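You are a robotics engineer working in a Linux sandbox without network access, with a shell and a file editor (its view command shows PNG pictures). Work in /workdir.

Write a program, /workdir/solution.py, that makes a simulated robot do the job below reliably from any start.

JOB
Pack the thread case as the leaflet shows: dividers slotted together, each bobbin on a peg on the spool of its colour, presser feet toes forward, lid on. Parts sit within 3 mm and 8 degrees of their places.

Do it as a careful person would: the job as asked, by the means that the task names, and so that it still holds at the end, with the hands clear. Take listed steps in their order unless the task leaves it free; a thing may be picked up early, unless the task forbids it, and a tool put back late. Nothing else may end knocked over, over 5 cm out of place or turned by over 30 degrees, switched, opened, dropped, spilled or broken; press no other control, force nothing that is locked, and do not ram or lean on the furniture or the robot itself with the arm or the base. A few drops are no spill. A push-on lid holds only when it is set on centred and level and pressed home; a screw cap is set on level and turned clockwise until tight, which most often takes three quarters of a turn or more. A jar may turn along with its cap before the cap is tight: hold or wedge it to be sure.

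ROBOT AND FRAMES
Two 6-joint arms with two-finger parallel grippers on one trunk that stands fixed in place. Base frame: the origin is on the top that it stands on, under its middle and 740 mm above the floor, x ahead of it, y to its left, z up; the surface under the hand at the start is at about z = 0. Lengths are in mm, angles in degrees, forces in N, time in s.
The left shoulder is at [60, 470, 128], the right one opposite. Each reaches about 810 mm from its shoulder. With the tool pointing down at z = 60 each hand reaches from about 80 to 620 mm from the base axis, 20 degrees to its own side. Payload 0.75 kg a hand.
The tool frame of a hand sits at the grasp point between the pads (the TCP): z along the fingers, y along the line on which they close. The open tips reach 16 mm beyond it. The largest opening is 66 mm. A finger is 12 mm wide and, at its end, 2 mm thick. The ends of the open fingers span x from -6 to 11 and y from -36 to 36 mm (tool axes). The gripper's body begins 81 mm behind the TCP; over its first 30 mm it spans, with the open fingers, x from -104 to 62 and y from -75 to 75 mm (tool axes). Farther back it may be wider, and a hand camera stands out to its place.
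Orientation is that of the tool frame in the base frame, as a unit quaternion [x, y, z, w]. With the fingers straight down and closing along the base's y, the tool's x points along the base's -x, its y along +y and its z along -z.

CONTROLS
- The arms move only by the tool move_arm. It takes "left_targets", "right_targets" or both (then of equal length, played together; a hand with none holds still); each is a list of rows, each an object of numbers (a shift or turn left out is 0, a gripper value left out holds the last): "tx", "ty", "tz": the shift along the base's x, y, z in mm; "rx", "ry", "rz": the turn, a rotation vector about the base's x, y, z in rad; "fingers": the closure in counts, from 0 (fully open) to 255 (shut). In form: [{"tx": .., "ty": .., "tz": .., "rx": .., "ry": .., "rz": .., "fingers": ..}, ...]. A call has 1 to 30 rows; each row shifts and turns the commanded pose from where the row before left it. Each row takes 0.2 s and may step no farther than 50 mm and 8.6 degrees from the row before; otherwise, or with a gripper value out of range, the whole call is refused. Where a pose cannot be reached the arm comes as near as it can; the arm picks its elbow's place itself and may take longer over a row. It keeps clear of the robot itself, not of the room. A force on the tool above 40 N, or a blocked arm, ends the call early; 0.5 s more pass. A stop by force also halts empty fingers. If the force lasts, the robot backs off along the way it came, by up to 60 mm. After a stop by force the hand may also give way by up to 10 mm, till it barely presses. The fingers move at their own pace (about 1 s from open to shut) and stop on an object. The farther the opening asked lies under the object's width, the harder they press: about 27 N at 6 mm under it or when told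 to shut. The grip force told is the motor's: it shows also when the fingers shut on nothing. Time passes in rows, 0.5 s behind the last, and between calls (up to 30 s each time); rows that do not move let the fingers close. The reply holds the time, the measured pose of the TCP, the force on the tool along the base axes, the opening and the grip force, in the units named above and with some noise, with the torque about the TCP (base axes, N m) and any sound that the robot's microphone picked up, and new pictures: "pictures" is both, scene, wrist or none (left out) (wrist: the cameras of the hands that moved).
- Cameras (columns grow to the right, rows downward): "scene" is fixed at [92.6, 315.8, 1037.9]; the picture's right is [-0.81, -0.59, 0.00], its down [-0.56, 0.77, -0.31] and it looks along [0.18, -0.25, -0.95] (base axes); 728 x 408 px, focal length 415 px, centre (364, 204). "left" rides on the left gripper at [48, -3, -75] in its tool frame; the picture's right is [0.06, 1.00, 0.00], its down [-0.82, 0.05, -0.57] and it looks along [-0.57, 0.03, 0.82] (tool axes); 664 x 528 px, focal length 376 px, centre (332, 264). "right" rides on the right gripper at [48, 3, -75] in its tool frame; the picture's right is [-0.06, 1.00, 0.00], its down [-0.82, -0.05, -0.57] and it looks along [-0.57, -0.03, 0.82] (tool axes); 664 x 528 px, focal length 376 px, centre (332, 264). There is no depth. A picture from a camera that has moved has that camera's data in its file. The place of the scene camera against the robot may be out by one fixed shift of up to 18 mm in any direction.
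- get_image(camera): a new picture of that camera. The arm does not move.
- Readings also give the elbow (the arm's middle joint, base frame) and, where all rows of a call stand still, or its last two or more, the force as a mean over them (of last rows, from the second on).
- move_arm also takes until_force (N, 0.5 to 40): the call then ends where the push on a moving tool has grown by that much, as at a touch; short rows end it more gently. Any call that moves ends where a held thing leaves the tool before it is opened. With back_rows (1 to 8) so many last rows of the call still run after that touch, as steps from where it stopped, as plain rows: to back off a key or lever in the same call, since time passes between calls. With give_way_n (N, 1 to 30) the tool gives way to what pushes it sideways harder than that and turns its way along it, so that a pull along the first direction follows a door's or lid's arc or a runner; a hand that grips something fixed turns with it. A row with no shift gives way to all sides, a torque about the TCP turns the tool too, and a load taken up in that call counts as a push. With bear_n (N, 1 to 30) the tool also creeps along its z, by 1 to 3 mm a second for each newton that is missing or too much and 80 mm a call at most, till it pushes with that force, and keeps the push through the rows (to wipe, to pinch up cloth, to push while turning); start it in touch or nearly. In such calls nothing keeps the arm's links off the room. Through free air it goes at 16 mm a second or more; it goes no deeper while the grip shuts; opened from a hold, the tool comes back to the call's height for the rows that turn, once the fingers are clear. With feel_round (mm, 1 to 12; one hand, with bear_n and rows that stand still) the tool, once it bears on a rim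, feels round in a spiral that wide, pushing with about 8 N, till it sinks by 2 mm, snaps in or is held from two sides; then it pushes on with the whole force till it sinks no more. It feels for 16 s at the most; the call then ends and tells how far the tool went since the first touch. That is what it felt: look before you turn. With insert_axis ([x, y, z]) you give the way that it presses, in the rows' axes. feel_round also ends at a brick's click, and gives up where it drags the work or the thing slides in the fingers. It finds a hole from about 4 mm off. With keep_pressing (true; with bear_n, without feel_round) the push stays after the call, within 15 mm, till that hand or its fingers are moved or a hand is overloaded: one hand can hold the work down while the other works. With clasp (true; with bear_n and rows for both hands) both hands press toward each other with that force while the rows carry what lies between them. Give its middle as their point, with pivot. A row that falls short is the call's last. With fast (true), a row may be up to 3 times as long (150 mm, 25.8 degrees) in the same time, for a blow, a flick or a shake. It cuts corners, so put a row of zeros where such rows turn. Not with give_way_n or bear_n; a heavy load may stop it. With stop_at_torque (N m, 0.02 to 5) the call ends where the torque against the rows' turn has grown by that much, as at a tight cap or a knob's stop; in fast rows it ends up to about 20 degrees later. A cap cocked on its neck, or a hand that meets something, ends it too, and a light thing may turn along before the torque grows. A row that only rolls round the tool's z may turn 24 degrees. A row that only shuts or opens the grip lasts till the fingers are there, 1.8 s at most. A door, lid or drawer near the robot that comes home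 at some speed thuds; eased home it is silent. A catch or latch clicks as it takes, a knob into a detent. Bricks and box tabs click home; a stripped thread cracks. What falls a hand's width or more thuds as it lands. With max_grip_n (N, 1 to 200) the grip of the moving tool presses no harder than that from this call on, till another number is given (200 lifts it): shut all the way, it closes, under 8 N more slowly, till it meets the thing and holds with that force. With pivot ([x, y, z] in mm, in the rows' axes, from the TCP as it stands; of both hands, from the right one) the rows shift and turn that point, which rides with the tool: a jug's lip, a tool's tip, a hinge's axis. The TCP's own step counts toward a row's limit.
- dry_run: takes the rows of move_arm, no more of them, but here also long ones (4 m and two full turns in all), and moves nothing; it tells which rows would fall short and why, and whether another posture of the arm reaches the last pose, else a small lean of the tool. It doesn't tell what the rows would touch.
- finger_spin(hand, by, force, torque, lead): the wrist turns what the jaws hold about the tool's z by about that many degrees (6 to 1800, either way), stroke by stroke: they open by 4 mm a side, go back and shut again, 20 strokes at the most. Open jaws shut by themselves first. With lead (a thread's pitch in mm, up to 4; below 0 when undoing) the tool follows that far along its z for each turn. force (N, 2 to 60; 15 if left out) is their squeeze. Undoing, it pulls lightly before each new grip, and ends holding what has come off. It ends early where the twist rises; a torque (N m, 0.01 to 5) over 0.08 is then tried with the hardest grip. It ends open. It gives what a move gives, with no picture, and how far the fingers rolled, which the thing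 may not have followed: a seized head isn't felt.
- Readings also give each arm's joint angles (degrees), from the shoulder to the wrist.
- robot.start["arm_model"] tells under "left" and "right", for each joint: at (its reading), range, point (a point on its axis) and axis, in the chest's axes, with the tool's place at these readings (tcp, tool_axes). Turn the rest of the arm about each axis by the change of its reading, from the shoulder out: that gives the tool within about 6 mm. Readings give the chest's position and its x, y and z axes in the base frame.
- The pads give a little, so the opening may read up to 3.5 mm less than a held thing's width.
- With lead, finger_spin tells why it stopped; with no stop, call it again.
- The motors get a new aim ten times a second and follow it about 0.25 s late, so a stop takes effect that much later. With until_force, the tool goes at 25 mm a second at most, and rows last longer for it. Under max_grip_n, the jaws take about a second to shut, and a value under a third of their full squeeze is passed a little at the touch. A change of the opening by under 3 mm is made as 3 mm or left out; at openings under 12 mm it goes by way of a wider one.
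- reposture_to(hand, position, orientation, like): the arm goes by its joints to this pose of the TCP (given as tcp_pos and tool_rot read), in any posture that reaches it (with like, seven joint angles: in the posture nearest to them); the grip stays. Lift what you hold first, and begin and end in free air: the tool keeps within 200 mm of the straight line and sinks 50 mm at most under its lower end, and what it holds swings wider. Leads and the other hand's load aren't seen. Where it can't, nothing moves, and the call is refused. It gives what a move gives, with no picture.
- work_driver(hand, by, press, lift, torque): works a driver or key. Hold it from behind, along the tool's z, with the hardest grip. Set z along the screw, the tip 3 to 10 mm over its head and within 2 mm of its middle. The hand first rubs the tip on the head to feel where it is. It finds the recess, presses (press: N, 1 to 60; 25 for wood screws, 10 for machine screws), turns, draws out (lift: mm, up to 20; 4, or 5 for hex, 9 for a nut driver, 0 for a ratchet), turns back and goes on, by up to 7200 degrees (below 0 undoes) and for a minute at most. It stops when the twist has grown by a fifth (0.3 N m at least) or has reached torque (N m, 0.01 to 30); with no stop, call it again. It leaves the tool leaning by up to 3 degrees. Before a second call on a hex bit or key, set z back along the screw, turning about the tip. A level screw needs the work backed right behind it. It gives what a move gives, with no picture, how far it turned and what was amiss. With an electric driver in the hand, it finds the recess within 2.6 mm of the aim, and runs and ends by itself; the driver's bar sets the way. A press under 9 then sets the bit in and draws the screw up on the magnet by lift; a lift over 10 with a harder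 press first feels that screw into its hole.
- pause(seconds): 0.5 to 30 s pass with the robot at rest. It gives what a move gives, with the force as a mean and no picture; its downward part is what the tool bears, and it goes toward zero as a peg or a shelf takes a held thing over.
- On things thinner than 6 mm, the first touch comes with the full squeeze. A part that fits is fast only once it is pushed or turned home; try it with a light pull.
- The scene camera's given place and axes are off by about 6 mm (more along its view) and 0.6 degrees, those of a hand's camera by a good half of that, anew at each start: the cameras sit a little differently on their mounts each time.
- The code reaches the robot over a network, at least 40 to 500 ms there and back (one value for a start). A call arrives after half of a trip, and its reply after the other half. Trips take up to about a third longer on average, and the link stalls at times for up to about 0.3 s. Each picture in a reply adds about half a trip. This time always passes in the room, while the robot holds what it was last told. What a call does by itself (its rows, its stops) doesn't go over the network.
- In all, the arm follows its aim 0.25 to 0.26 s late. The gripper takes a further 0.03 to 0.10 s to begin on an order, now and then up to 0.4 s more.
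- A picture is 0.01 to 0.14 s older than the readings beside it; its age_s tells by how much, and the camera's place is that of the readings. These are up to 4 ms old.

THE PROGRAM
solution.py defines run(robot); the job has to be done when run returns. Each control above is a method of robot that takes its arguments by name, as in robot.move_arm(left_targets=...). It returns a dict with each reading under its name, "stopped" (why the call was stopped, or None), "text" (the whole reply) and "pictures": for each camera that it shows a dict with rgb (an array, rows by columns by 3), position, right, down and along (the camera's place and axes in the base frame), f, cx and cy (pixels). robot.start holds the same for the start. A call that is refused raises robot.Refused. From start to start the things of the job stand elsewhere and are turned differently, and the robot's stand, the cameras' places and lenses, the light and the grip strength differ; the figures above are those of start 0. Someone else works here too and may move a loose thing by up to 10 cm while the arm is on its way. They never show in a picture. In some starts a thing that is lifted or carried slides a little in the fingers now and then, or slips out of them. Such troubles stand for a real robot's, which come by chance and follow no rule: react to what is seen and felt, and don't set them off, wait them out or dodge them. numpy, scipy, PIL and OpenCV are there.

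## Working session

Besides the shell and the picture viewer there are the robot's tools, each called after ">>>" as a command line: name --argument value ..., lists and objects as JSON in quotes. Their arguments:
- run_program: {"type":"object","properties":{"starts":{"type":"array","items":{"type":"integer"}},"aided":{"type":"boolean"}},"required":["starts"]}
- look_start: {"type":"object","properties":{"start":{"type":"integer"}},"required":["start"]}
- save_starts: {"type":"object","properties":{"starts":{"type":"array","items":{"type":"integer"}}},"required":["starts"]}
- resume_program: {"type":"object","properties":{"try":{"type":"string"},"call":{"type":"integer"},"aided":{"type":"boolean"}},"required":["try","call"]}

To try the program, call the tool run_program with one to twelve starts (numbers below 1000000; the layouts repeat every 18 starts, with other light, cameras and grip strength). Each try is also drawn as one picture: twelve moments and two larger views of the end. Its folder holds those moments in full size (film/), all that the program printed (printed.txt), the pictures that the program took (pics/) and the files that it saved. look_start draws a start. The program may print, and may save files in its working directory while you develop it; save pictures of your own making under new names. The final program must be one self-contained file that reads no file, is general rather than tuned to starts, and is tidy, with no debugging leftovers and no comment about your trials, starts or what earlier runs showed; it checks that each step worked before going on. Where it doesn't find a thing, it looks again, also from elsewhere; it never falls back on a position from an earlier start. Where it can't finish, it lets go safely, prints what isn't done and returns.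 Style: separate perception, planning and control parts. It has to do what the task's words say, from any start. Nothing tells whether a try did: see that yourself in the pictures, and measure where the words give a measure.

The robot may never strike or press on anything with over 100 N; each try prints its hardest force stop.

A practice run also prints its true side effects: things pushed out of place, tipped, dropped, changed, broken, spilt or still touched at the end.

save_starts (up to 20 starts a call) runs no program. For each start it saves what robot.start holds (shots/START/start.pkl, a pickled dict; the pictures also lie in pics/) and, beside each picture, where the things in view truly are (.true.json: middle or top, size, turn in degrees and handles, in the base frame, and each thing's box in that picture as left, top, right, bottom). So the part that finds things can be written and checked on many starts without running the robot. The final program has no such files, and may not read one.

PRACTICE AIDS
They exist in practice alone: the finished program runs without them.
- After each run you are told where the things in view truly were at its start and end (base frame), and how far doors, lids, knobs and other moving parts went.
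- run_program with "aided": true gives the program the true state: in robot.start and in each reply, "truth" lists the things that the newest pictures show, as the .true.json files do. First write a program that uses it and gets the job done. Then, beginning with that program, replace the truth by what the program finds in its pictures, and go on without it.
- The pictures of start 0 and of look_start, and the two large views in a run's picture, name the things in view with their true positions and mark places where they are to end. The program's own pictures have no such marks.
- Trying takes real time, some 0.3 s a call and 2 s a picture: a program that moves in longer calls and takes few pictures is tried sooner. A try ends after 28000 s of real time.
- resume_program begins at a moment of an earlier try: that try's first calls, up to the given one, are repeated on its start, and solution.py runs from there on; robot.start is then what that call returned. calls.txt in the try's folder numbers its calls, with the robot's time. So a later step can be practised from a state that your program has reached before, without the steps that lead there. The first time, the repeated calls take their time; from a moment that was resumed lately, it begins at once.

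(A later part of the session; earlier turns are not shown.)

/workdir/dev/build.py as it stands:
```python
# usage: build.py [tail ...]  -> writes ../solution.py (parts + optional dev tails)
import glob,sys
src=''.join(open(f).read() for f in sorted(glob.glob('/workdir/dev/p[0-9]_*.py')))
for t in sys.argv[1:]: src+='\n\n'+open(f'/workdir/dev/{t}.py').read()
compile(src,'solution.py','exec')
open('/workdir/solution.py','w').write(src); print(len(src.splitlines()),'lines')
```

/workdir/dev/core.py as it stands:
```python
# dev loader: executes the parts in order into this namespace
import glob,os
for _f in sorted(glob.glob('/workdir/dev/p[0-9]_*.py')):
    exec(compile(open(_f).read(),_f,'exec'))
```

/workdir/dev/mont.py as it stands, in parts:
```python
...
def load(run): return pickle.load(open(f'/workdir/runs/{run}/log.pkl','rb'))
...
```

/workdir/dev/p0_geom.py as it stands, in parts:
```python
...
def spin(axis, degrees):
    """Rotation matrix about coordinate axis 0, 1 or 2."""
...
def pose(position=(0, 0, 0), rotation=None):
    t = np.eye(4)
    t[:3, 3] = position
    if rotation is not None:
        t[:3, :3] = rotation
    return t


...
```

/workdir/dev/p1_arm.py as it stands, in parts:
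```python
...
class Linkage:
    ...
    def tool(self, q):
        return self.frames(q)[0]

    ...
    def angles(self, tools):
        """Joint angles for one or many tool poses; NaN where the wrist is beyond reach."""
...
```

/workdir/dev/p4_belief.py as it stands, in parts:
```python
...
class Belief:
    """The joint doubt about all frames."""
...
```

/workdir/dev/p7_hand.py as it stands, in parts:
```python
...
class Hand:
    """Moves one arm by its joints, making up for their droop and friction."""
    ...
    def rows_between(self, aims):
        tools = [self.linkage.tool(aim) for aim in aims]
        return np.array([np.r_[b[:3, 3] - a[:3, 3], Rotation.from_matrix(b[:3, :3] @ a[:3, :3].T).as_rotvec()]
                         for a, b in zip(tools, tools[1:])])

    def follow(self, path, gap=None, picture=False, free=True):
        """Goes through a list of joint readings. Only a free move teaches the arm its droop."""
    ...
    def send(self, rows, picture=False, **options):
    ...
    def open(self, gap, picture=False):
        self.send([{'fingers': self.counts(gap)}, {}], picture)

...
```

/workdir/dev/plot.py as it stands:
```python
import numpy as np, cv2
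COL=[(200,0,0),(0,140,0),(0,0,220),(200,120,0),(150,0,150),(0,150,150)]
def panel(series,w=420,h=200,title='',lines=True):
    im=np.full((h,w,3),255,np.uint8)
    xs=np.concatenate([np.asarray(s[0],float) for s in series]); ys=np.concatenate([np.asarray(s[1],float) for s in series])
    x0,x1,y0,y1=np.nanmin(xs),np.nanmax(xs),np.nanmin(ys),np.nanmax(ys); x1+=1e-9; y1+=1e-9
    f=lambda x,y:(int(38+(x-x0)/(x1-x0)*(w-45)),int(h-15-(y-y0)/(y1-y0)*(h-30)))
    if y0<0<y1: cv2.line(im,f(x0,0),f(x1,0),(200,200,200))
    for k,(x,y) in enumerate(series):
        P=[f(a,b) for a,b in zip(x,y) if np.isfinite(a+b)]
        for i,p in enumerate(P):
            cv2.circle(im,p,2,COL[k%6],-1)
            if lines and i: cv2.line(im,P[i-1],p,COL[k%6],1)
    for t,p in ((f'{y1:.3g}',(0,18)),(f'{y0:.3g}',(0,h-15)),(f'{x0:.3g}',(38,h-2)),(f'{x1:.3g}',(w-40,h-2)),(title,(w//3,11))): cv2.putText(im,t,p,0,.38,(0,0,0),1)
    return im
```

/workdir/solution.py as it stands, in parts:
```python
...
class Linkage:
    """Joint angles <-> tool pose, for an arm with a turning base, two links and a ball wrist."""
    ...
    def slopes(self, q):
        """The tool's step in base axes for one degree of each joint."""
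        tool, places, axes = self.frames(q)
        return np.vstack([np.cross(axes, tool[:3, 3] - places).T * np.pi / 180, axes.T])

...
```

```bash
cd /workdir/dev && cat > x_fine.py <<'E'
import pickle,time
def heading(x,y,z,yaw=0,pitch=0): return pose((x,y,z),spin(2,yaw)@spin(1,180-pitch))
def run(robot):
    B=Belief(); H=[Hand(robot,s,B) for s in ('left','right')]; MV=[]; rng=np.random.default_rng(0)
    for h in H: h.follow([h.tool.angles(heading(250,h.sign*560,280,h.sign*25))])
    for h in H:
        T=heading(340,h.sign*10,170,-h.sign*55,10); q0=h.tool.angles(T); h.follow([q0]); h.follow([q0])
        centre=q0-h.droop; play=np.array([.3,.7,.5,.12,.12,.3])
        for k in range(90):
            n=(1,4,8)[k%3]; s=rng.choice([-1,1],6)
            want=h.tool.q+s*rng.uniform(.1,.4,6); want=np.where(np.abs(want-q0)>.8,2*h.tool.q-want,want); s=np.sign(want-h.tool.q)
            aim=want-h.droop+s*play; before=h.tool.q.copy(); a0=h.aim
            leg=h.rows_between(list(np.linspace(h.aim,aim,n+1))); h.aim=aim
            h.send([dict(zip(('tx','ty','tz','rx','ry','rz'),r.tolist())) for r in leg]+[{}]); q1=h.tool.q.copy()
            if k%9==0: h.send([{}]*3)
            MV.append((h.side,n,before,a0,aim,q1,h.tool.q.copy()))
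        h.follow([h.tool.angles(heading(250,h.sign*560,280,h.sign*25))])
    pickle.dump(MV,open('log.pkl','wb'))
E
python build.py x_fine; cat > /tmp/m4.py <<'E'
import sys,glob; sys.path.insert(0,'/workdir/dev')
import pickle,numpy as np,cv2
from plot import *
np.set_printoptions(suppress=True,linewidth=200,precision=2)
f=sorted(glob.glob('/workdir/runs/*/log.pkl'))[-1]; MV=pickle.load(open(f,'rb')); rows=[]
for side in ('left','right'):
    M=[m for m in MV if m[0]==side]; n=np.array([m[1] for m in M]); b,a0,a,q1,q2=[np.array([m[i] for m in M]) for i in range(2,7)]
    print(side,'creep',np.abs(q2-q1).max(0))
    s=np.sign(a-b+(q1-a).mean(0))
    for k in (1,4,8):
        m=n==k; r=(q1-a)[m]; up=np.where(s[m]>0,r,np.nan); dn=np.where(s[m]<0,r,np.nan)
        print(k,'play',(np.nanmean(dn,0)-np.nanmean(up,0))/2,'sd',np.sqrt((np.nanvar(dn,0)+np.nanvar(up,0))/2))
    rows.append(np.hstack([panel([((a-b)[n==k,j],(q1-b)[n==k,j]) for k in (1,4,8)],320,260,f'j{j+1}',False) for j in range(6)]))
cv2.imwrite('/workdir/v/a.png',np.vstack(rows)[:,:,::-1])
E
```

```text
845 lines
```

>>> run_program --starts '[3]' --aided true

```text
start 3: the program ran to its end; ended at 373 s after 210 calls; force stops 0; side effects: none; picture: runs/009_start3/film.png
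truly, at the start (base frame, mm): thread case middle [376.0, 26.0, 15.0], turned 89.0 degrees; long divider middle [518.0, 330.0, 22.0], turned -90.0 degrees; short divider middle [438.0, 330.0, 22.0], turned -90.0 degrees; short divider middle [478.0, 330.0, 22.0], turned -90.0 degrees; red spool middle [470.0, 450.0, 29.0], turned 65.0 degrees; bobbin peg middle [255.0, 165.0, 19.0], turned -120.0 degrees; red bobbin middle [174.0, 191.0, 30.0], turned -65.0 degrees; teal spool middle [329.0, 271.0, 29.0], turned -123.0 degrees; bobbin peg middle [496.0, 61.0, 29.0], turned -94.0 degrees; teal bobbin middle [125.0, 296.0, 30.0], turned -65.0 degrees; purple spool middle [369.0, 424.0, 29.0], turned 79.0 degrees; bobbin peg middle [506.0, 187.0, 19.0], turned -152.0 degrees; purple bobbin middle [149.0, 243.0, 30.0], turned -65.0 degrees; foot block middle [44.0, -164.0, 19.0], turned -165.0 degrees; gold presser foot middle [253.0, -111.0, 19.0], turned 173.0 degrees; white presser foot middle [260.0, 63.0, 19.0], turned 148.0 degrees
truly, at the end (base frame, mm): thread case middle [390.0, 30.0, 15.0], turned 87.0 degrees; long divider middle [518.0, 330.0, 22.0], turned -90.0 degrees; short divider middle [438.0, 330.0, 22.0], turned -90.0 degrees; short divider middle [478.0, 330.0, 22.0], turned -90.0 degrees; red spool middle [470.0, 450.0, 29.0], turned 65.0 degrees; bobbin peg middle [255.0, 165.0, 19.0], turned -120.0 degrees; red bobbin middle [174.0, 191.0, 30.0], turned -65.0 degrees; teal spool middle [329.0, 271.0, 29.0], turned -123.0 degrees; bobbin peg middle [496.0, 61.0, 29.0], turned -94.0 degrees; teal bobbin middle [125.0, 296.0, 30.0], turned -65.0 degrees; purple spool middle [369.0, 424.0, 29.0], turned 79.0 degrees; bobbin peg middle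 [506.0, 187.0, 19.0], turned -152.0 degrees; purple bobbin middle [149.0, 243.0, 30.0], turned -65.0 degrees; foot block middle [44.0, -164.0, 19.0], turned -165.0 degrees; gold presser foot middle [253.0, -111.0, 19.0], turned 173.0 degrees; white presser foot middle [260.0, 63.0, 19.0], turned 148.0 degrees
```

```bash
python /tmp/m4.py
```

```text
left creep [0.02 0.03 0.21 0.02 0.32 0.01]
1 play [0.36 0.78 0.29 0.11 0.04 0.21] sd [0.13 0.16 0.24 0.21 0.19 0.19]
4 play [0.36 0.73 0.33 0.12 0.03 0.25] sd [0.14 0.12 0.18 0.2  0.2  0.19]
8 play [0.36 0.77 0.31 0.05 0.04 0.28] sd [0.08 0.14 0.22 0.16 0.2  0.15]
right creep [0.02 0.12 0.06 0.18 0.32 0.01]
1 play [ 0.26  0.74  0.29  0.08 -0.01  0.25] sd [0.12 0.13 0.3  0.12 0.31 0.16]
4 play [0.25 0.78 0.24 0.07 0.09 0.26] sd [0.1  0.13 0.24 0.15 0.26 0.16]
8 play [0.26 0.68 0.3  0.07 0.01 0.2 ] sd [0.11 0.13 0.24 0.17 0.21 0.16]
```

View /workdir/v/a.png

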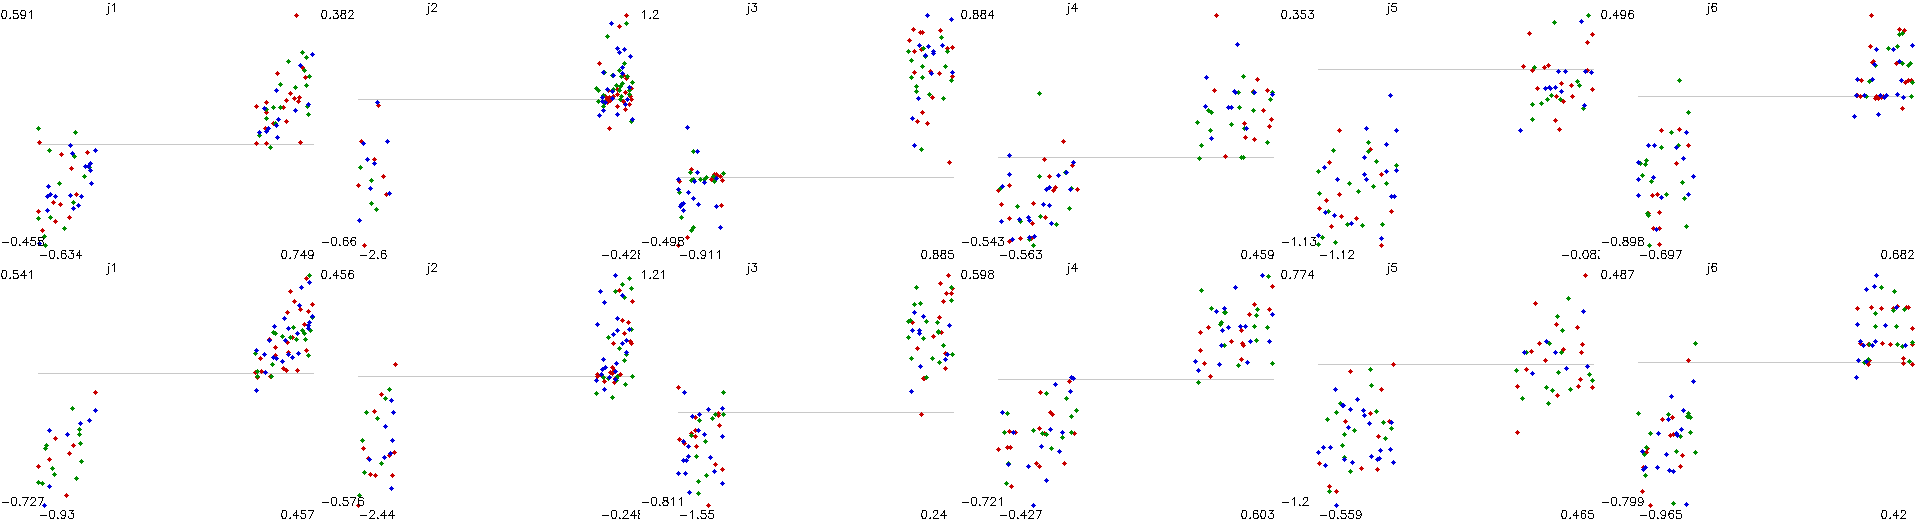

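```bash
cd /workdir/dev && cat > /tmp/m5.py <<'E'
import sys,glob; sys.path.insert(0,'/workdir/dev')
from core import *
import pickle
from plot import *
np.set_printoptions(suppress=True,linewidth=200,precision=2)
MV=pickle.load(open('/workdir/runs/009_start3/log.pkl','rb')); st=pickle.load(open('/workdir/shots/3/start.pkl','rb')); rows=[]
for side in ('left','right'):
    link=Linkage(st,side)
    M=[m for m in MV if m[0]==side]; n=np.array([m[1] for m in M]); b,a0,a,q1,q2=[np.array([m[i] for m in M]) for i in range(2,7)]
    s=np.sign(a-b+(q1-a).mean(0)); R=np.zeros_like(a)
    for j in range(6):
        X=np.c_[np.ones(90),s[:,j]]; c=np.linalg.lstsq(X,(q1-a)[:,j],rcond=None)[0]; R[:,j]=(q1-a)[:,j]-X@c
    J=link.slopes(q1.mean(0)); C=R@J.T
    print(side,'joint sd',R.std(0),'cart sd',C.std(0)); print('lag1',[round(np.corrcoef(R[1:,j],R[:-1,j])[0,1],2) for j in range(6)],'lag2',[round(np.corrcoef(R[2:,j],R[:-2,j])[0,1],2) for j in range(6)])
    print(np.corrcoef(R.T))
    for j in range(6):
        X=np.c_[np.ones(90),s,a-a0]; c=np.linalg.lstsq(X,(q1-a)[:,j],rcond=None)[0]; print(j,c,((q1-a)[:,j]-X@c).std().round(2))
    rows.append(np.hstack([panel([(np.arange(90),R[:,j])],320,200,f'j{j+1}') for j in range(6)]))
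cv2.imwrite('/workdir/v/a.png',np.vstack(rows)[:,:,::-1])
E
python /tmp/m5.py; cat /workdir/runs/005_start0/solution.py
```

```text
left joint sd [0.12 0.13 0.22 0.19 0.2  0.18] cart sd [0.92 1.   1.41 0.21 0.17 0.17]
lag1 [np.float64(0.02), np.float64(0.01), np.float64(-0.01), np.float64(-0.06), np.float64(0.01), np.float64(-0.05)] lag2 [np.float64(0.28), np.float64(0.28), np.float64(0.18), np.float64(0.14), np.float64(0.34), np.float64(0.22)]
[[ 1.   -0.06 -0.37 -0.18  0.17  0.36]
 [-0.06  1.   -0.37 -0.13  0.34  0.12]
 [-0.37 -0.37  1.    0.1  -0.68 -0.11]
 [-0.18 -0.13  0.1   1.   -0.16 -0.34]
 [ 0.17  0.34 -0.68 -0.16  1.    0.08]
 [ 0.36  0.12 -0.11 -0.34  0.08  1.  ]]
0 [-0.09 -0.36  0.01  0.01 -0.03 -0.03  0.03  0.01 -0.02  0.    0.11  0.   -0.02] 0.11
1 [ 1.35  0.06 -0.72  0.01  0.05 -0.03 -0.   -0.09 -0.05 -0.04 -0.1   0.01 -0.01] 0.12
2 [ 0.44 -0.04  0.01 -0.3   0.05  0.04 -0.01  0.05  0.08 -0.02 -0.08  0.04  0.05] 0.19
3 [ 0.05 -0.04  0.05  0.07 -0.04  0.04  0.07  0.03 -0.01 -0.06 -0.15 -0.02 -0.1 ] 0.17
4 [ 0.16 -0.01 -0.04 -0.04 -0.02 -0.03 -0.02 -0.02 -0.05  0.    0.02 -0.03 -0.01] 0.18
5 [-0.19 -0.03 -0.07 -0.03  0.06 -0.08 -0.17  0.09  0.04  0.04 -0.08  0.07 -0.16] 0.15
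right joint sd [0.11 0.14 0.26 0.15 0.27 0.17] cart sd [0.81 0.68 1.16 0.18 0.17 0.13]
lag1 [np.float64(0.44), np.float64(-0.07), np.float64(0.22), np.float64(0.03), np.float64(0.11), np.float64(0.12)] lag2 [np.float64(0.37), np.float64(0.01), np.float64(0.09), np.float64(0.08), np.float64(0.19), np.float64(0.41)]
[[ 1.    0.08  0.19 -0.66 -0.19  0.62]
 [ 0.08  1.   -0.65  0.03  0.5   0.11]
 [ 0.19 -0.65  1.   -0.12 -0.77  0.04]
 [-0.66  0.03 -0.12  1.    0.21 -0.44]
 [-0.19  0.5  -0.77  0.21  1.   -0.04]
 [ 0.62  0.11  0.04 -0.44 -0.04  1.  ]]
0 [ 0.13 -0.31 -0.01 -0.01  0.04  0.02 -0.02  0.12  0.    0.01 -0.1  -0.06  0.05] 0.1
1 [ 1.21 -0.03 -0.65  0.06  0.01  0.03  0.03  0.06 -0.07 -0.11 -0.03 -0.12 -0.06] 0.11
2 [ 0.86  0.01  0.05 -0.4   0.03 -0.03 -0.08 -0.05  0.02  0.16 -0.08  0.1   0.17] 0.24
3 [-0.13  0.06 -0.02 -0.03 -0.06 -0.01  0.01 -0.13  0.    0.02 -0.02  0.03 -0.04] 0.14
4 [-0.21  0.04 -0.09  0.07 -0.07  0.01  0.07 -0.04  0.01 -0.16  0.23 -0.08 -0.15] 0.23
5 [ 0.16 -0.07 -0.02 -0.02  0.09  0.03 -0.18  0.18  0.01 -0.01 -0.16 -0.02 -0.12] 0.15
import sys; sys.path.insert(0,'/workdir/dev')
from xlib import *
def run(robot):
    L=Arm(robot,'left'); R=Arm(robot,'right')
    R.go([300,-330,150],DOWN,pic='none')
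    rng=np.random.default_rng(0)
    def both(qs,tag,still=0,n=1):
        kw={}
        for A,q in zip((L,R),qs):
            p,Rm=fk(A.side,q); d=(p-A.p)/n; rv=Rot.from_matrix(Rm@A.R.T).as_rotvec()/n
            kw[A.side+'_targets']=[dict(zip(('tx','ty','tz','rx','ry','rz'),map(float,np.r_[d,rv])))]*n+[{}]*still
            A.p,A.R=p,Rm
        r=robot.move_arm(**kw); r.pop('truth',None); LOG.append(dict(r,q=np.array(qs),tag=tag))
    for pl,pr in (([300,50,150],[300,-330,150]),([300,330,150],[300,-50,150])):
        L.go([pl[0],max(pl[1],L.p[1]),170],tool(-30),pic='none'); R.go([pr[0],min(pr[1],R.p[1]),170],tool(30),pic='none')
        L.go(pl,tool(-30),pic='none'); R.go(pr,tool(30),pic='none')
        q0=np.array([ik('left',L.p,L.R),ik('right',R.p,R.R)])
        sc=np.array([1,1,1,2.5,2.5,2.5])
        for x in np.r_[np.arange(0,1.6,.15),np.arange(1.5,-1.6,-.15),np.arange(-1.5,0.1,.15)]:
            both(q0+x*sc,'tri')
        for k in range(25):
            both(q0+rng.normal(0,.7,(2,6))*sc,'rand',n=1 if k<12 else 4)
        for k in range(3): both(LOG[-1]['q'],'still')
    save()
```

```bash
cd /workdir/dev
cat > x_fine.py <<'E'
import pickle,time
def heading(x,y,z,yaw=0,pitch=0): return pose((x,y,z),spin(2,yaw)@spin(1,180-pitch))
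def run(robot):
    B=Belief(); H=[Hand(robot,s,B) for s in ('left','right')]; MV=[]; rng=np.random.default_rng(0)
    for h in H: h.follow([h.tool.angles(heading(250,h.sign*560,280,h.sign*25))])
    h=H[0]
    T=heading(340,h.sign*10,220,-h.sign*55,15); q0=h.tool.angles(T); h.follow([q0]); h.follow([q0])
    d=np.array([1,1,-1.5,1,1,1.]); sg=1
    def mv(dq,n,tag,tail=1):
        aim=h.aim+dq; leg=h.rows_between(list(np.linspace(h.aim,aim,n+1))); h.aim=aim
        h.send([dict(zip(('tx','ty','tz','rx','ry','rz'),r.tolist())) for r in leg]+[{}]*tail); MV.append((tag,aim,h.tool.q.copy()))
    for step,n,tail in ((.02,1,1),(.05,1,1),(.15,1,1),(.15,1,0),(.15,8,1),(.5,1,1),(.5,12,1),(0.0005,1,1)):
        mv(sg*d*2.2,6,None)
        for k in range(20): mv(sg*d*step,n,(step,n,tail),tail)
        sg=-sg
    pickle.dump(MV,open('log.pkl','wb'))
E
python build.py x_fine; cat > /tmp/m4.py <<'E'
import sys,glob; sys.path.insert(0,'/workdir/dev')
from core import *
import pickle
from plot import *
np.set_printoptions(suppress=True,linewidth=200,precision=2)
f=sorted(glob.glob('/workdir/runs/*/log.pkl'))[-1]; MV=pickle.load(open(f,'rb')); link=Linkage(pickle.load(open('/workdir/shots/3/start.pkl','rb')),'left'); P=[]
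for tag in dict.fromkeys(m[0] for m in MV if m[0]):
    a,q=[np.array([m[i] for m in MV if m[0]==tag]) for i in (1,2)]; r=q-a; r-=r[0]
    t=np.arange(20); rr=r-np.c_[t*0+1,t]@np.linalg.lstsq(np.c_[t*0+1,t],r,rcond=None)[0]
    print(tag,rr.std(0),(rr@link.slopes(q[10]).T).std(0)); P.append(panel([(t,r[:,j]) for j in range(6)],400,230,str(tag)))
cv2.imwrite('/workdir/v/a.png',np.vstack([np.hstack(P[:4]),np.hstack(P[4:])])[:,:,::-1])
E
```

```text
843 lines
```

>>> run_program --starts '[3]' --aided true

```text
start 3: the program ran to its end; ended at 273 s after 174 calls; force stops 0; side effects: none; picture: runs/010_start3/film.png
truly, at the start (base frame, mm): thread case middle [376.0, 26.0, 15.0], turned 89.0 degrees; long divider middle [518.0, 330.0, 22.0], turned -90.0 degrees; short divider middle [438.0, 330.0, 22.0], turned -90.0 degrees; short divider middle [478.0, 330.0, 22.0], turned -90.0 degrees; red spool middle [470.0, 450.0, 29.0], turned 65.0 degrees; bobbin peg middle [255.0, 165.0, 19.0], turned -120.0 degrees; red bobbin middle [174.0, 191.0, 30.0], turned -65.0 degrees; teal spool middle [329.0, 271.0, 29.0], turned -123.0 degrees; bobbin peg middle [496.0, 61.0, 29.0], turned -94.0 degrees; teal bobbin middle [125.0, 296.0, 30.0], turned -65.0 degrees; purple spool middle [369.0, 424.0, 29.0], turned 79.0 degrees; bobbin peg middle [506.0, 187.0, 19.0], turned -152.0 degrees; purple bobbin middle [149.0, 243.0, 30.0], turned -65.0 degrees; foot block middle [44.0, -164.0, 19.0], turned -165.0 degrees; gold presser foot middle [253.0, -111.0, 19.0], turned 173.0 degrees; white presser foot middle [260.0, 63.0, 19.0], turned 148.0 degrees
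truly, at the end (base frame, mm): thread case middle [376.0, 26.0, 15.0], turned 89.0 degrees; long divider middle [518.0, 330.0, 22.0], turned -90.0 degrees; short divider middle [438.0, 330.0, 22.0], turned -90.0 degrees; short divider middle [478.0, 330.0, 22.0], turned -90.0 degrees; red spool middle [470.0, 450.0, 29.0], turned 65.0 degrees; bobbin peg middle [255.0, 165.0, 19.0], turned -120.0 degrees; red bobbin middle [174.0, 191.0, 30.0], turned -65.0 degrees; teal spool middle [329.0, 271.0, 29.0], turned -123.0 degrees; teal bobbin middle [125.0, 296.0, 30.0], turned -65.0 degrees; purple spool middle [369.0, 424.0, 29.0], turned 79.0 degrees; bobbin peg middle [506.0, 187.0, 19.0], turned -152.0 degrees; purple bobbin middle [149.0, 243.0, 30.0], turned -65.0 degrees; foot block middle [44.0, -164.0, 19.0], turned -165.0 degrees; gold presser foot middle [253.0, -111.0, 19.0], turned 173.0 degrees; white presser foot middle [260.0, 63.0, 19.0], turned 148.0 degrees; black presser foot middle [262.0, -281.0, 19.0], turned 143.0 degrees
```

```bash
python /tmp/m4.py
```

```text
(0.02, 1, 1) [0.05 0.09 0.17 0.09 0.11 0.04] [0.45 0.25 0.17 0.02 0.09 0.06]
(0.05, 1, 1) [0.05 0.08 0.11 0.16 0.24 0.05] [0.42 0.64 0.28 0.21 0.15 0.03]
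(0.15, 1, 1) [0.05 0.13 0.25 0.13 0.25 0.11] [0.33 0.44 0.47 0.14 0.16 0.11]
(0.15, 1, 0) [0.07 0.1  0.18 0.14 0.17 0.1 ] [0.54 0.61 0.43 0.16 0.14 0.1 ]
(0.15, 8, 1) [0.05 0.17 0.31 0.16 0.3  0.09] [0.68 0.43 0.26 0.17 0.16 0.1 ]
(0.5, 1, 1) [0.09 0.19 0.31 0.15 0.2  0.13] [0.61 0.63 0.51 0.12 0.12 0.1 ]
(0.5, 12, 1) [0.14 0.17 0.31 0.13 0.16 0.12] [0.91 1.   0.81 0.13 0.13 0.1 ]
(0.0005, 1, 1) [0.   0.01 0.01 0.01 0.01 0.  ] [0.01 0.02 0.01 0.   0.01 0.  ]
```

View /workdir/v/a.png

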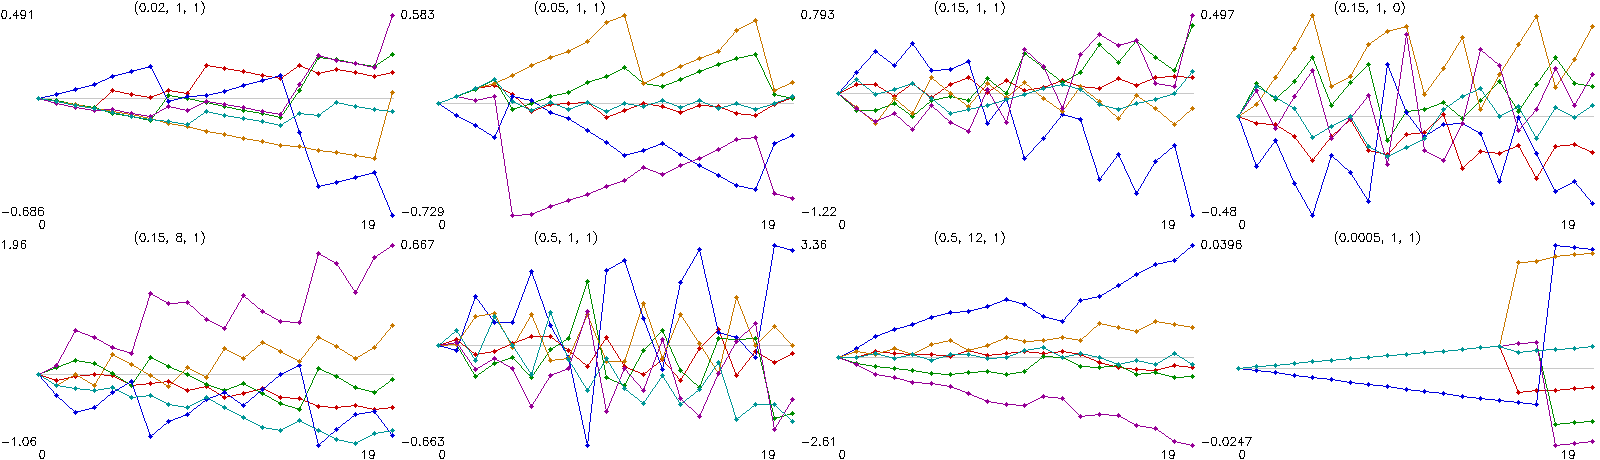

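```bash
cd /workdir/dev && cat > /tmp/m5.py <<'E'
import sys,glob; sys.path.insert(0,'/workdir/dev')
from core import *
import pickle
from plot import *
np.set_printoptions(suppress=True,linewidth=200,precision=2)
MV=pickle.load(open('/workdir/runs/010_start3/log.pkl','rb')); link=Linkage(pickle.load(open('/workdir/shots/3/start.pkl','rb')),'left')
for tag in ((.02,1,1),(.05,1,1),(.15,8,1)):
    a,q=[np.array([m[i] for m in MV if m[0]==tag]) for i in (1,2)]; J=link.slopes(q[10]); R=spin(2,q[10,0])
    print(tag,'q',q[0],'cmd step',np.kron(np.eye(2),R)@J@(a[1]-a[0]))
    for k in range(1,20): print('  dq',q[k]-q[k-1],'dx',np.kron(np.eye(2),R)@J@(q[k]-q[k-1]))
E
python /tmp/m5.py
```

```text
(0.02, 1, 1) q [60.19 29.09 49.04  1.49 86.65  6.  ] cmd step [ 0.03 -0.26 -0.03 -0.02  0.01 -0.01]
  dq [ 0.    0.01 -0.01  0.   -0.01  0.  ] dx [ 0.06 -0.05 -0.   -0.   -0.01 -0.  ]
  dq [0. 0. 0. 0. 0. 0.] dx [0. 0. 0. 0. 0. 0.]
  dq [0. 0. 0. 0. 0. 0.] dx [0. 0. 0. 0. 0. 0.]
  dq [ 0.12 -0.01  0.02  0.    0.02 -0.01] dx [-0.15 -1.15  0.   -0.    0.03 -0.13]
  dq [0. 0. 0. 0. 0. 0.] dx [0. 0. 0. 0. 0. 0.]
  dq [0. 0. 0. 0. 0. 0.] dx [0. 0. 0. 0. 0. 0.]
  dq [ 0.07  0.17 -0.24 -0.01  0.08  0.01] dx [ 0.57 -0.59 -0.23  0.01  0.01 -0.06]
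  dq [0. 0. 0. 0. 0. 0.] dx [0. 0. 0. 0. 0. 0.]
  dq [ 0.19 -0.   -0.02 -0.01  0.07  0.1 ] dx [-0.21 -1.75  0.1  -0.02  0.05 -0.09]
  dq [-0.   -0.01 -0.    0.    0.    0.  ] dx [-0.   -0.    0.09 -0.   -0.01  0.  ]
  dq [0. 0. 0. 0. 0. 0.] dx [0. 0. 0. 0. 0. 0.]
  dq [0. 0. 0. 0. 0. 0.] dx [0. 0. 0. 0. 0. 0.]
  dq [0. 0. 0. 0. 0. 0.] dx [0. 0. 0. 0. 0. 0.]
  dq [ 0.1   0.18 -0.36  0.01  0.2   0.09] dx [ 0.47 -0.98  0.34 -0.04  0.01 -0.02]
  dq [-0.03  0.22 -0.35 -0.    0.19  0.01] dx [ 0.53  0.28 -0.14  0.    0.06  0.03]
  dq [ 0.05  0.01 -0.01  0.01 -0.01  0.09] dx [ 0.05 -0.47 -0.   -0.03 -0.01  0.04]
  dq [0. 0. 0. 0. 0. 0.] dx [0. 0. 0. 0. 0. 0.]
  dq [0. 0. 0. 0. 0. 0.] dx [0. 0. 0. 0. 0. 0.]
  dq [ 0.04  0.09 -0.28  0.41  0.33  0.01] dx [-0.31 -1.83  0.6  -0.4   0.13 -0.12]
(0.05, 1, 1) q [59.02 28.87 50.6  -0.59 85.71  4.4 ] cmd step [-0.1   0.65  0.07  0.06 -0.02  0.01]
  dq [0. 0. 0. 0. 0. 0.] dx [0. 0. 0. 0. 0. 0.]
  dq [ 0.   -0.01  0.01  0.   -0.08  0.  ] dx [ 0.24 -0.02  0.09 -0.   -0.08 -0.  ]
  dq [-0.03  0.01 -0.01 -0.02 -0.02  0.01] dx [ 0.11  0.38 -0.08  0.01 -0.01  0.05]
  dq [-0.11 -0.24  0.34  0.   -0.83 -0.19] dx [ 1.54  1.01  1.    0.05 -0.73 -0.09]
  dq [-0.16 -0.01  0.05  0.01 -0.04 -0.11] dx [ 0.    1.49 -0.12  0.02 -0.01  0.06]
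  dq [0. 0. 0. 0. 0. 0.] dx [0. 0. 0. 0. 0. 0.]
  dq [-0.05 -0.02  0.03 -0.01 -0.01 -0.09] dx [-0.08  0.47  0.04  0.03 -0.   -0.04]
  dq [-0.04  0.01 -0.    0.02 -0.01 -0.01] dx [ 0.05  0.34 -0.1  -0.02  0.    0.03]
  dq [-0.15 -0.01 -0.01  0.07 -0.   -0.11] dx [ 0.01  1.13  0.09 -0.04 -0.01  0.03]
  dq [-0.01  0.   -0.   -0.   -0.01 -0.  ] dx [ 0.04  0.08 -0.    0.   -0.01  0.01]
  dq [-0.   -0.15  0.11 -0.5   0.03 -0.07] dx [-0.63  1.74  0.78  0.51 -0.01  0.03]
  dq [-0.07 -0.07  0.12  0.01 -0.09 -0.01] dx [-0.08  0.65  0.02 -0.01 -0.04  0.06]
  dq [-0.09 -0.    0.    0.01  0.01 -0.1 ] dx [-0.04  0.86  0.    0.02  0.01 -0.  ]
  dq [0. 0. 0. 0. 0. 0.] dx [0. 0. 0. 0. 0. 0.]
  dq [-0.06 -0.01  0.01 -0.    0.01 -0.11] dx [-0.05  0.59  0.01  0.03  0.01 -0.04]
  dq [-0.09 -0.01  0.01  0.09  0.01 -0.01] dx [-0.1   0.55  0.   -0.08  0.02  0.06]
  dq [-0.07 -0.03  0.05  0.01 -0.04 -0.1 ] dx [-0.05  0.61 -0.03  0.01 -0.01 -0.03]
  dq [ 0.02 -0.31  0.37 -0.51 -0.42 -0.01] dx [-0.02  1.54  1.07  0.5  -0.35  0.06]
  dq [-0.   -0.08  0.13 -0.   -0.08 -0.  ] dx [-0.19  0.02  0.02  0.   -0.02  0.  ]
(0.15, 8, 1) q [59.83 29.18 48.63  1.11 86.64  5.61] cmd step [ 0.22 -1.95 -0.19 -0.18  0.08 -0.05]
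  dq [ 0.06  0.25 -0.54 -0.01  0.28 -0.01] dx [ 0.66 -0.57  0.54  0.02 -0.   -0.09]
  dq [ 0.21  0.26 -0.48  0.31  0.68  0.11] dx [-0.82 -3.04 -0.13 -0.32  0.46 -0.21]
  dq [ 0.19  0.1  -0.15 -0.01  0.05  0.11] dx [ 0.32 -1.76 -0.09 -0.02  0.   -0.08]
  dq [ 0.12 -0.    0.    0.61  0.    0.2 ] dx [-0.06 -3.3   0.15 -0.64  0.01 -0.07]
  dq [-0.   -0.02 -0.06  0.    0.05  0.  ] dx [-0.09  0.    0.47 -0.   -0.02 -0.  ]
  dq [ 0.19  0.56 -1.06 -0.02  1.07  0.19] dx [-0.33 -1.74 -0.01 -0.02  0.58 -0.06]
  dq [ 0.17  0.01  0.   -0.01 -0.    0.01] dx [-0.01 -1.62 -0.1   0.01  0.01 -0.16]
  dq [ 0.02  0.03 -0.12  0.43  0.16  0.1 ] dx [-0.24 -1.73  0.33 -0.44  0.08 -0.04]
  dq [ 0.2  0.  -0.   0.  -0.1  0.3] dx [ 0.31 -1.9   0.1  -0.08 -0.09  0.1 ]
  dq [-0.02  0.06 -0.12  0.59  0.01  0.01] dx [ 0.32 -1.9   0.18 -0.58 -0.04 -0.11]
  dq [ 0.22  0.26 -0.41 -0.01  0.65  0.  ] dx [-0.88 -2.05 -0.58  0.02  0.5  -0.25]
  dq [ 0.22 -0.01  0.02  0.4  -0.08 -0.01] dx [ 0.18 -3.49  0.11 -0.38 -0.07 -0.32]
  dq [ 0.01  0.   -0.    0.02 -0.01  0.11] dx [ 0.04 -0.13  0.01 -0.04 -0.    0.1 ]
  dq [ 0.15  0.05 -0.09 -0.    0.13  0.3 ] dx [-0.18 -1.38 -0.01 -0.07  0.1   0.13]
  dq [ 0.03  0.78 -1.42  0.51  1.2  -0.01] dx [ 0.41 -2.02  0.06 -0.48  0.56 -0.21]
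  dq [ 0.14  0.02  0.    0.01 -0.01  0.02] dx [ 0.04 -1.35 -0.19 -0.02  0.01 -0.12]
  dq [ 0.18 -0.01  0.01 -0.03 -0.29  0.09] dx [ 0.9  -1.61  0.32  0.   -0.29 -0.08]
  dq [ 0.09  0.07 -0.18  0.31  0.69  0.3 ] dx [-1.85 -1.98 -0.12 -0.37  0.59  0.09]
  dq [ 0.18  0.36 -0.59  0.48  0.33  0.19] dx [ 0.75 -3.4  -0.12 -0.52  0.11 -0.12]
```

```bash
cd /workdir; ls dev; wc -l dev/p*.py
```

```text
__pycache__
build.py
core.py
dimfit.py
fing.pkl
fing.py
kfit.py
kin.py
mont.py
p0_geom.py
p1_arm.py
p2_parts.py
p3_edges.py
p4_belief.py
p7_hand.py
plot.py
sfm.py
sfm0.pkl
sfm4.pkl
shapes0.py
t1.py
t2.py
t3.py
t4.py
t5.py
x_fine.py
x_survey.py
xlib.py
  173 dev/p0_geom.py
   68 dev/p1_arm.py
  142 dev/p2_parts.py
  196 dev/p3_edges.py
  131 dev/p4_belief.py
  115 dev/p7_hand.py
   15 dev/plot.py
  840 total
```

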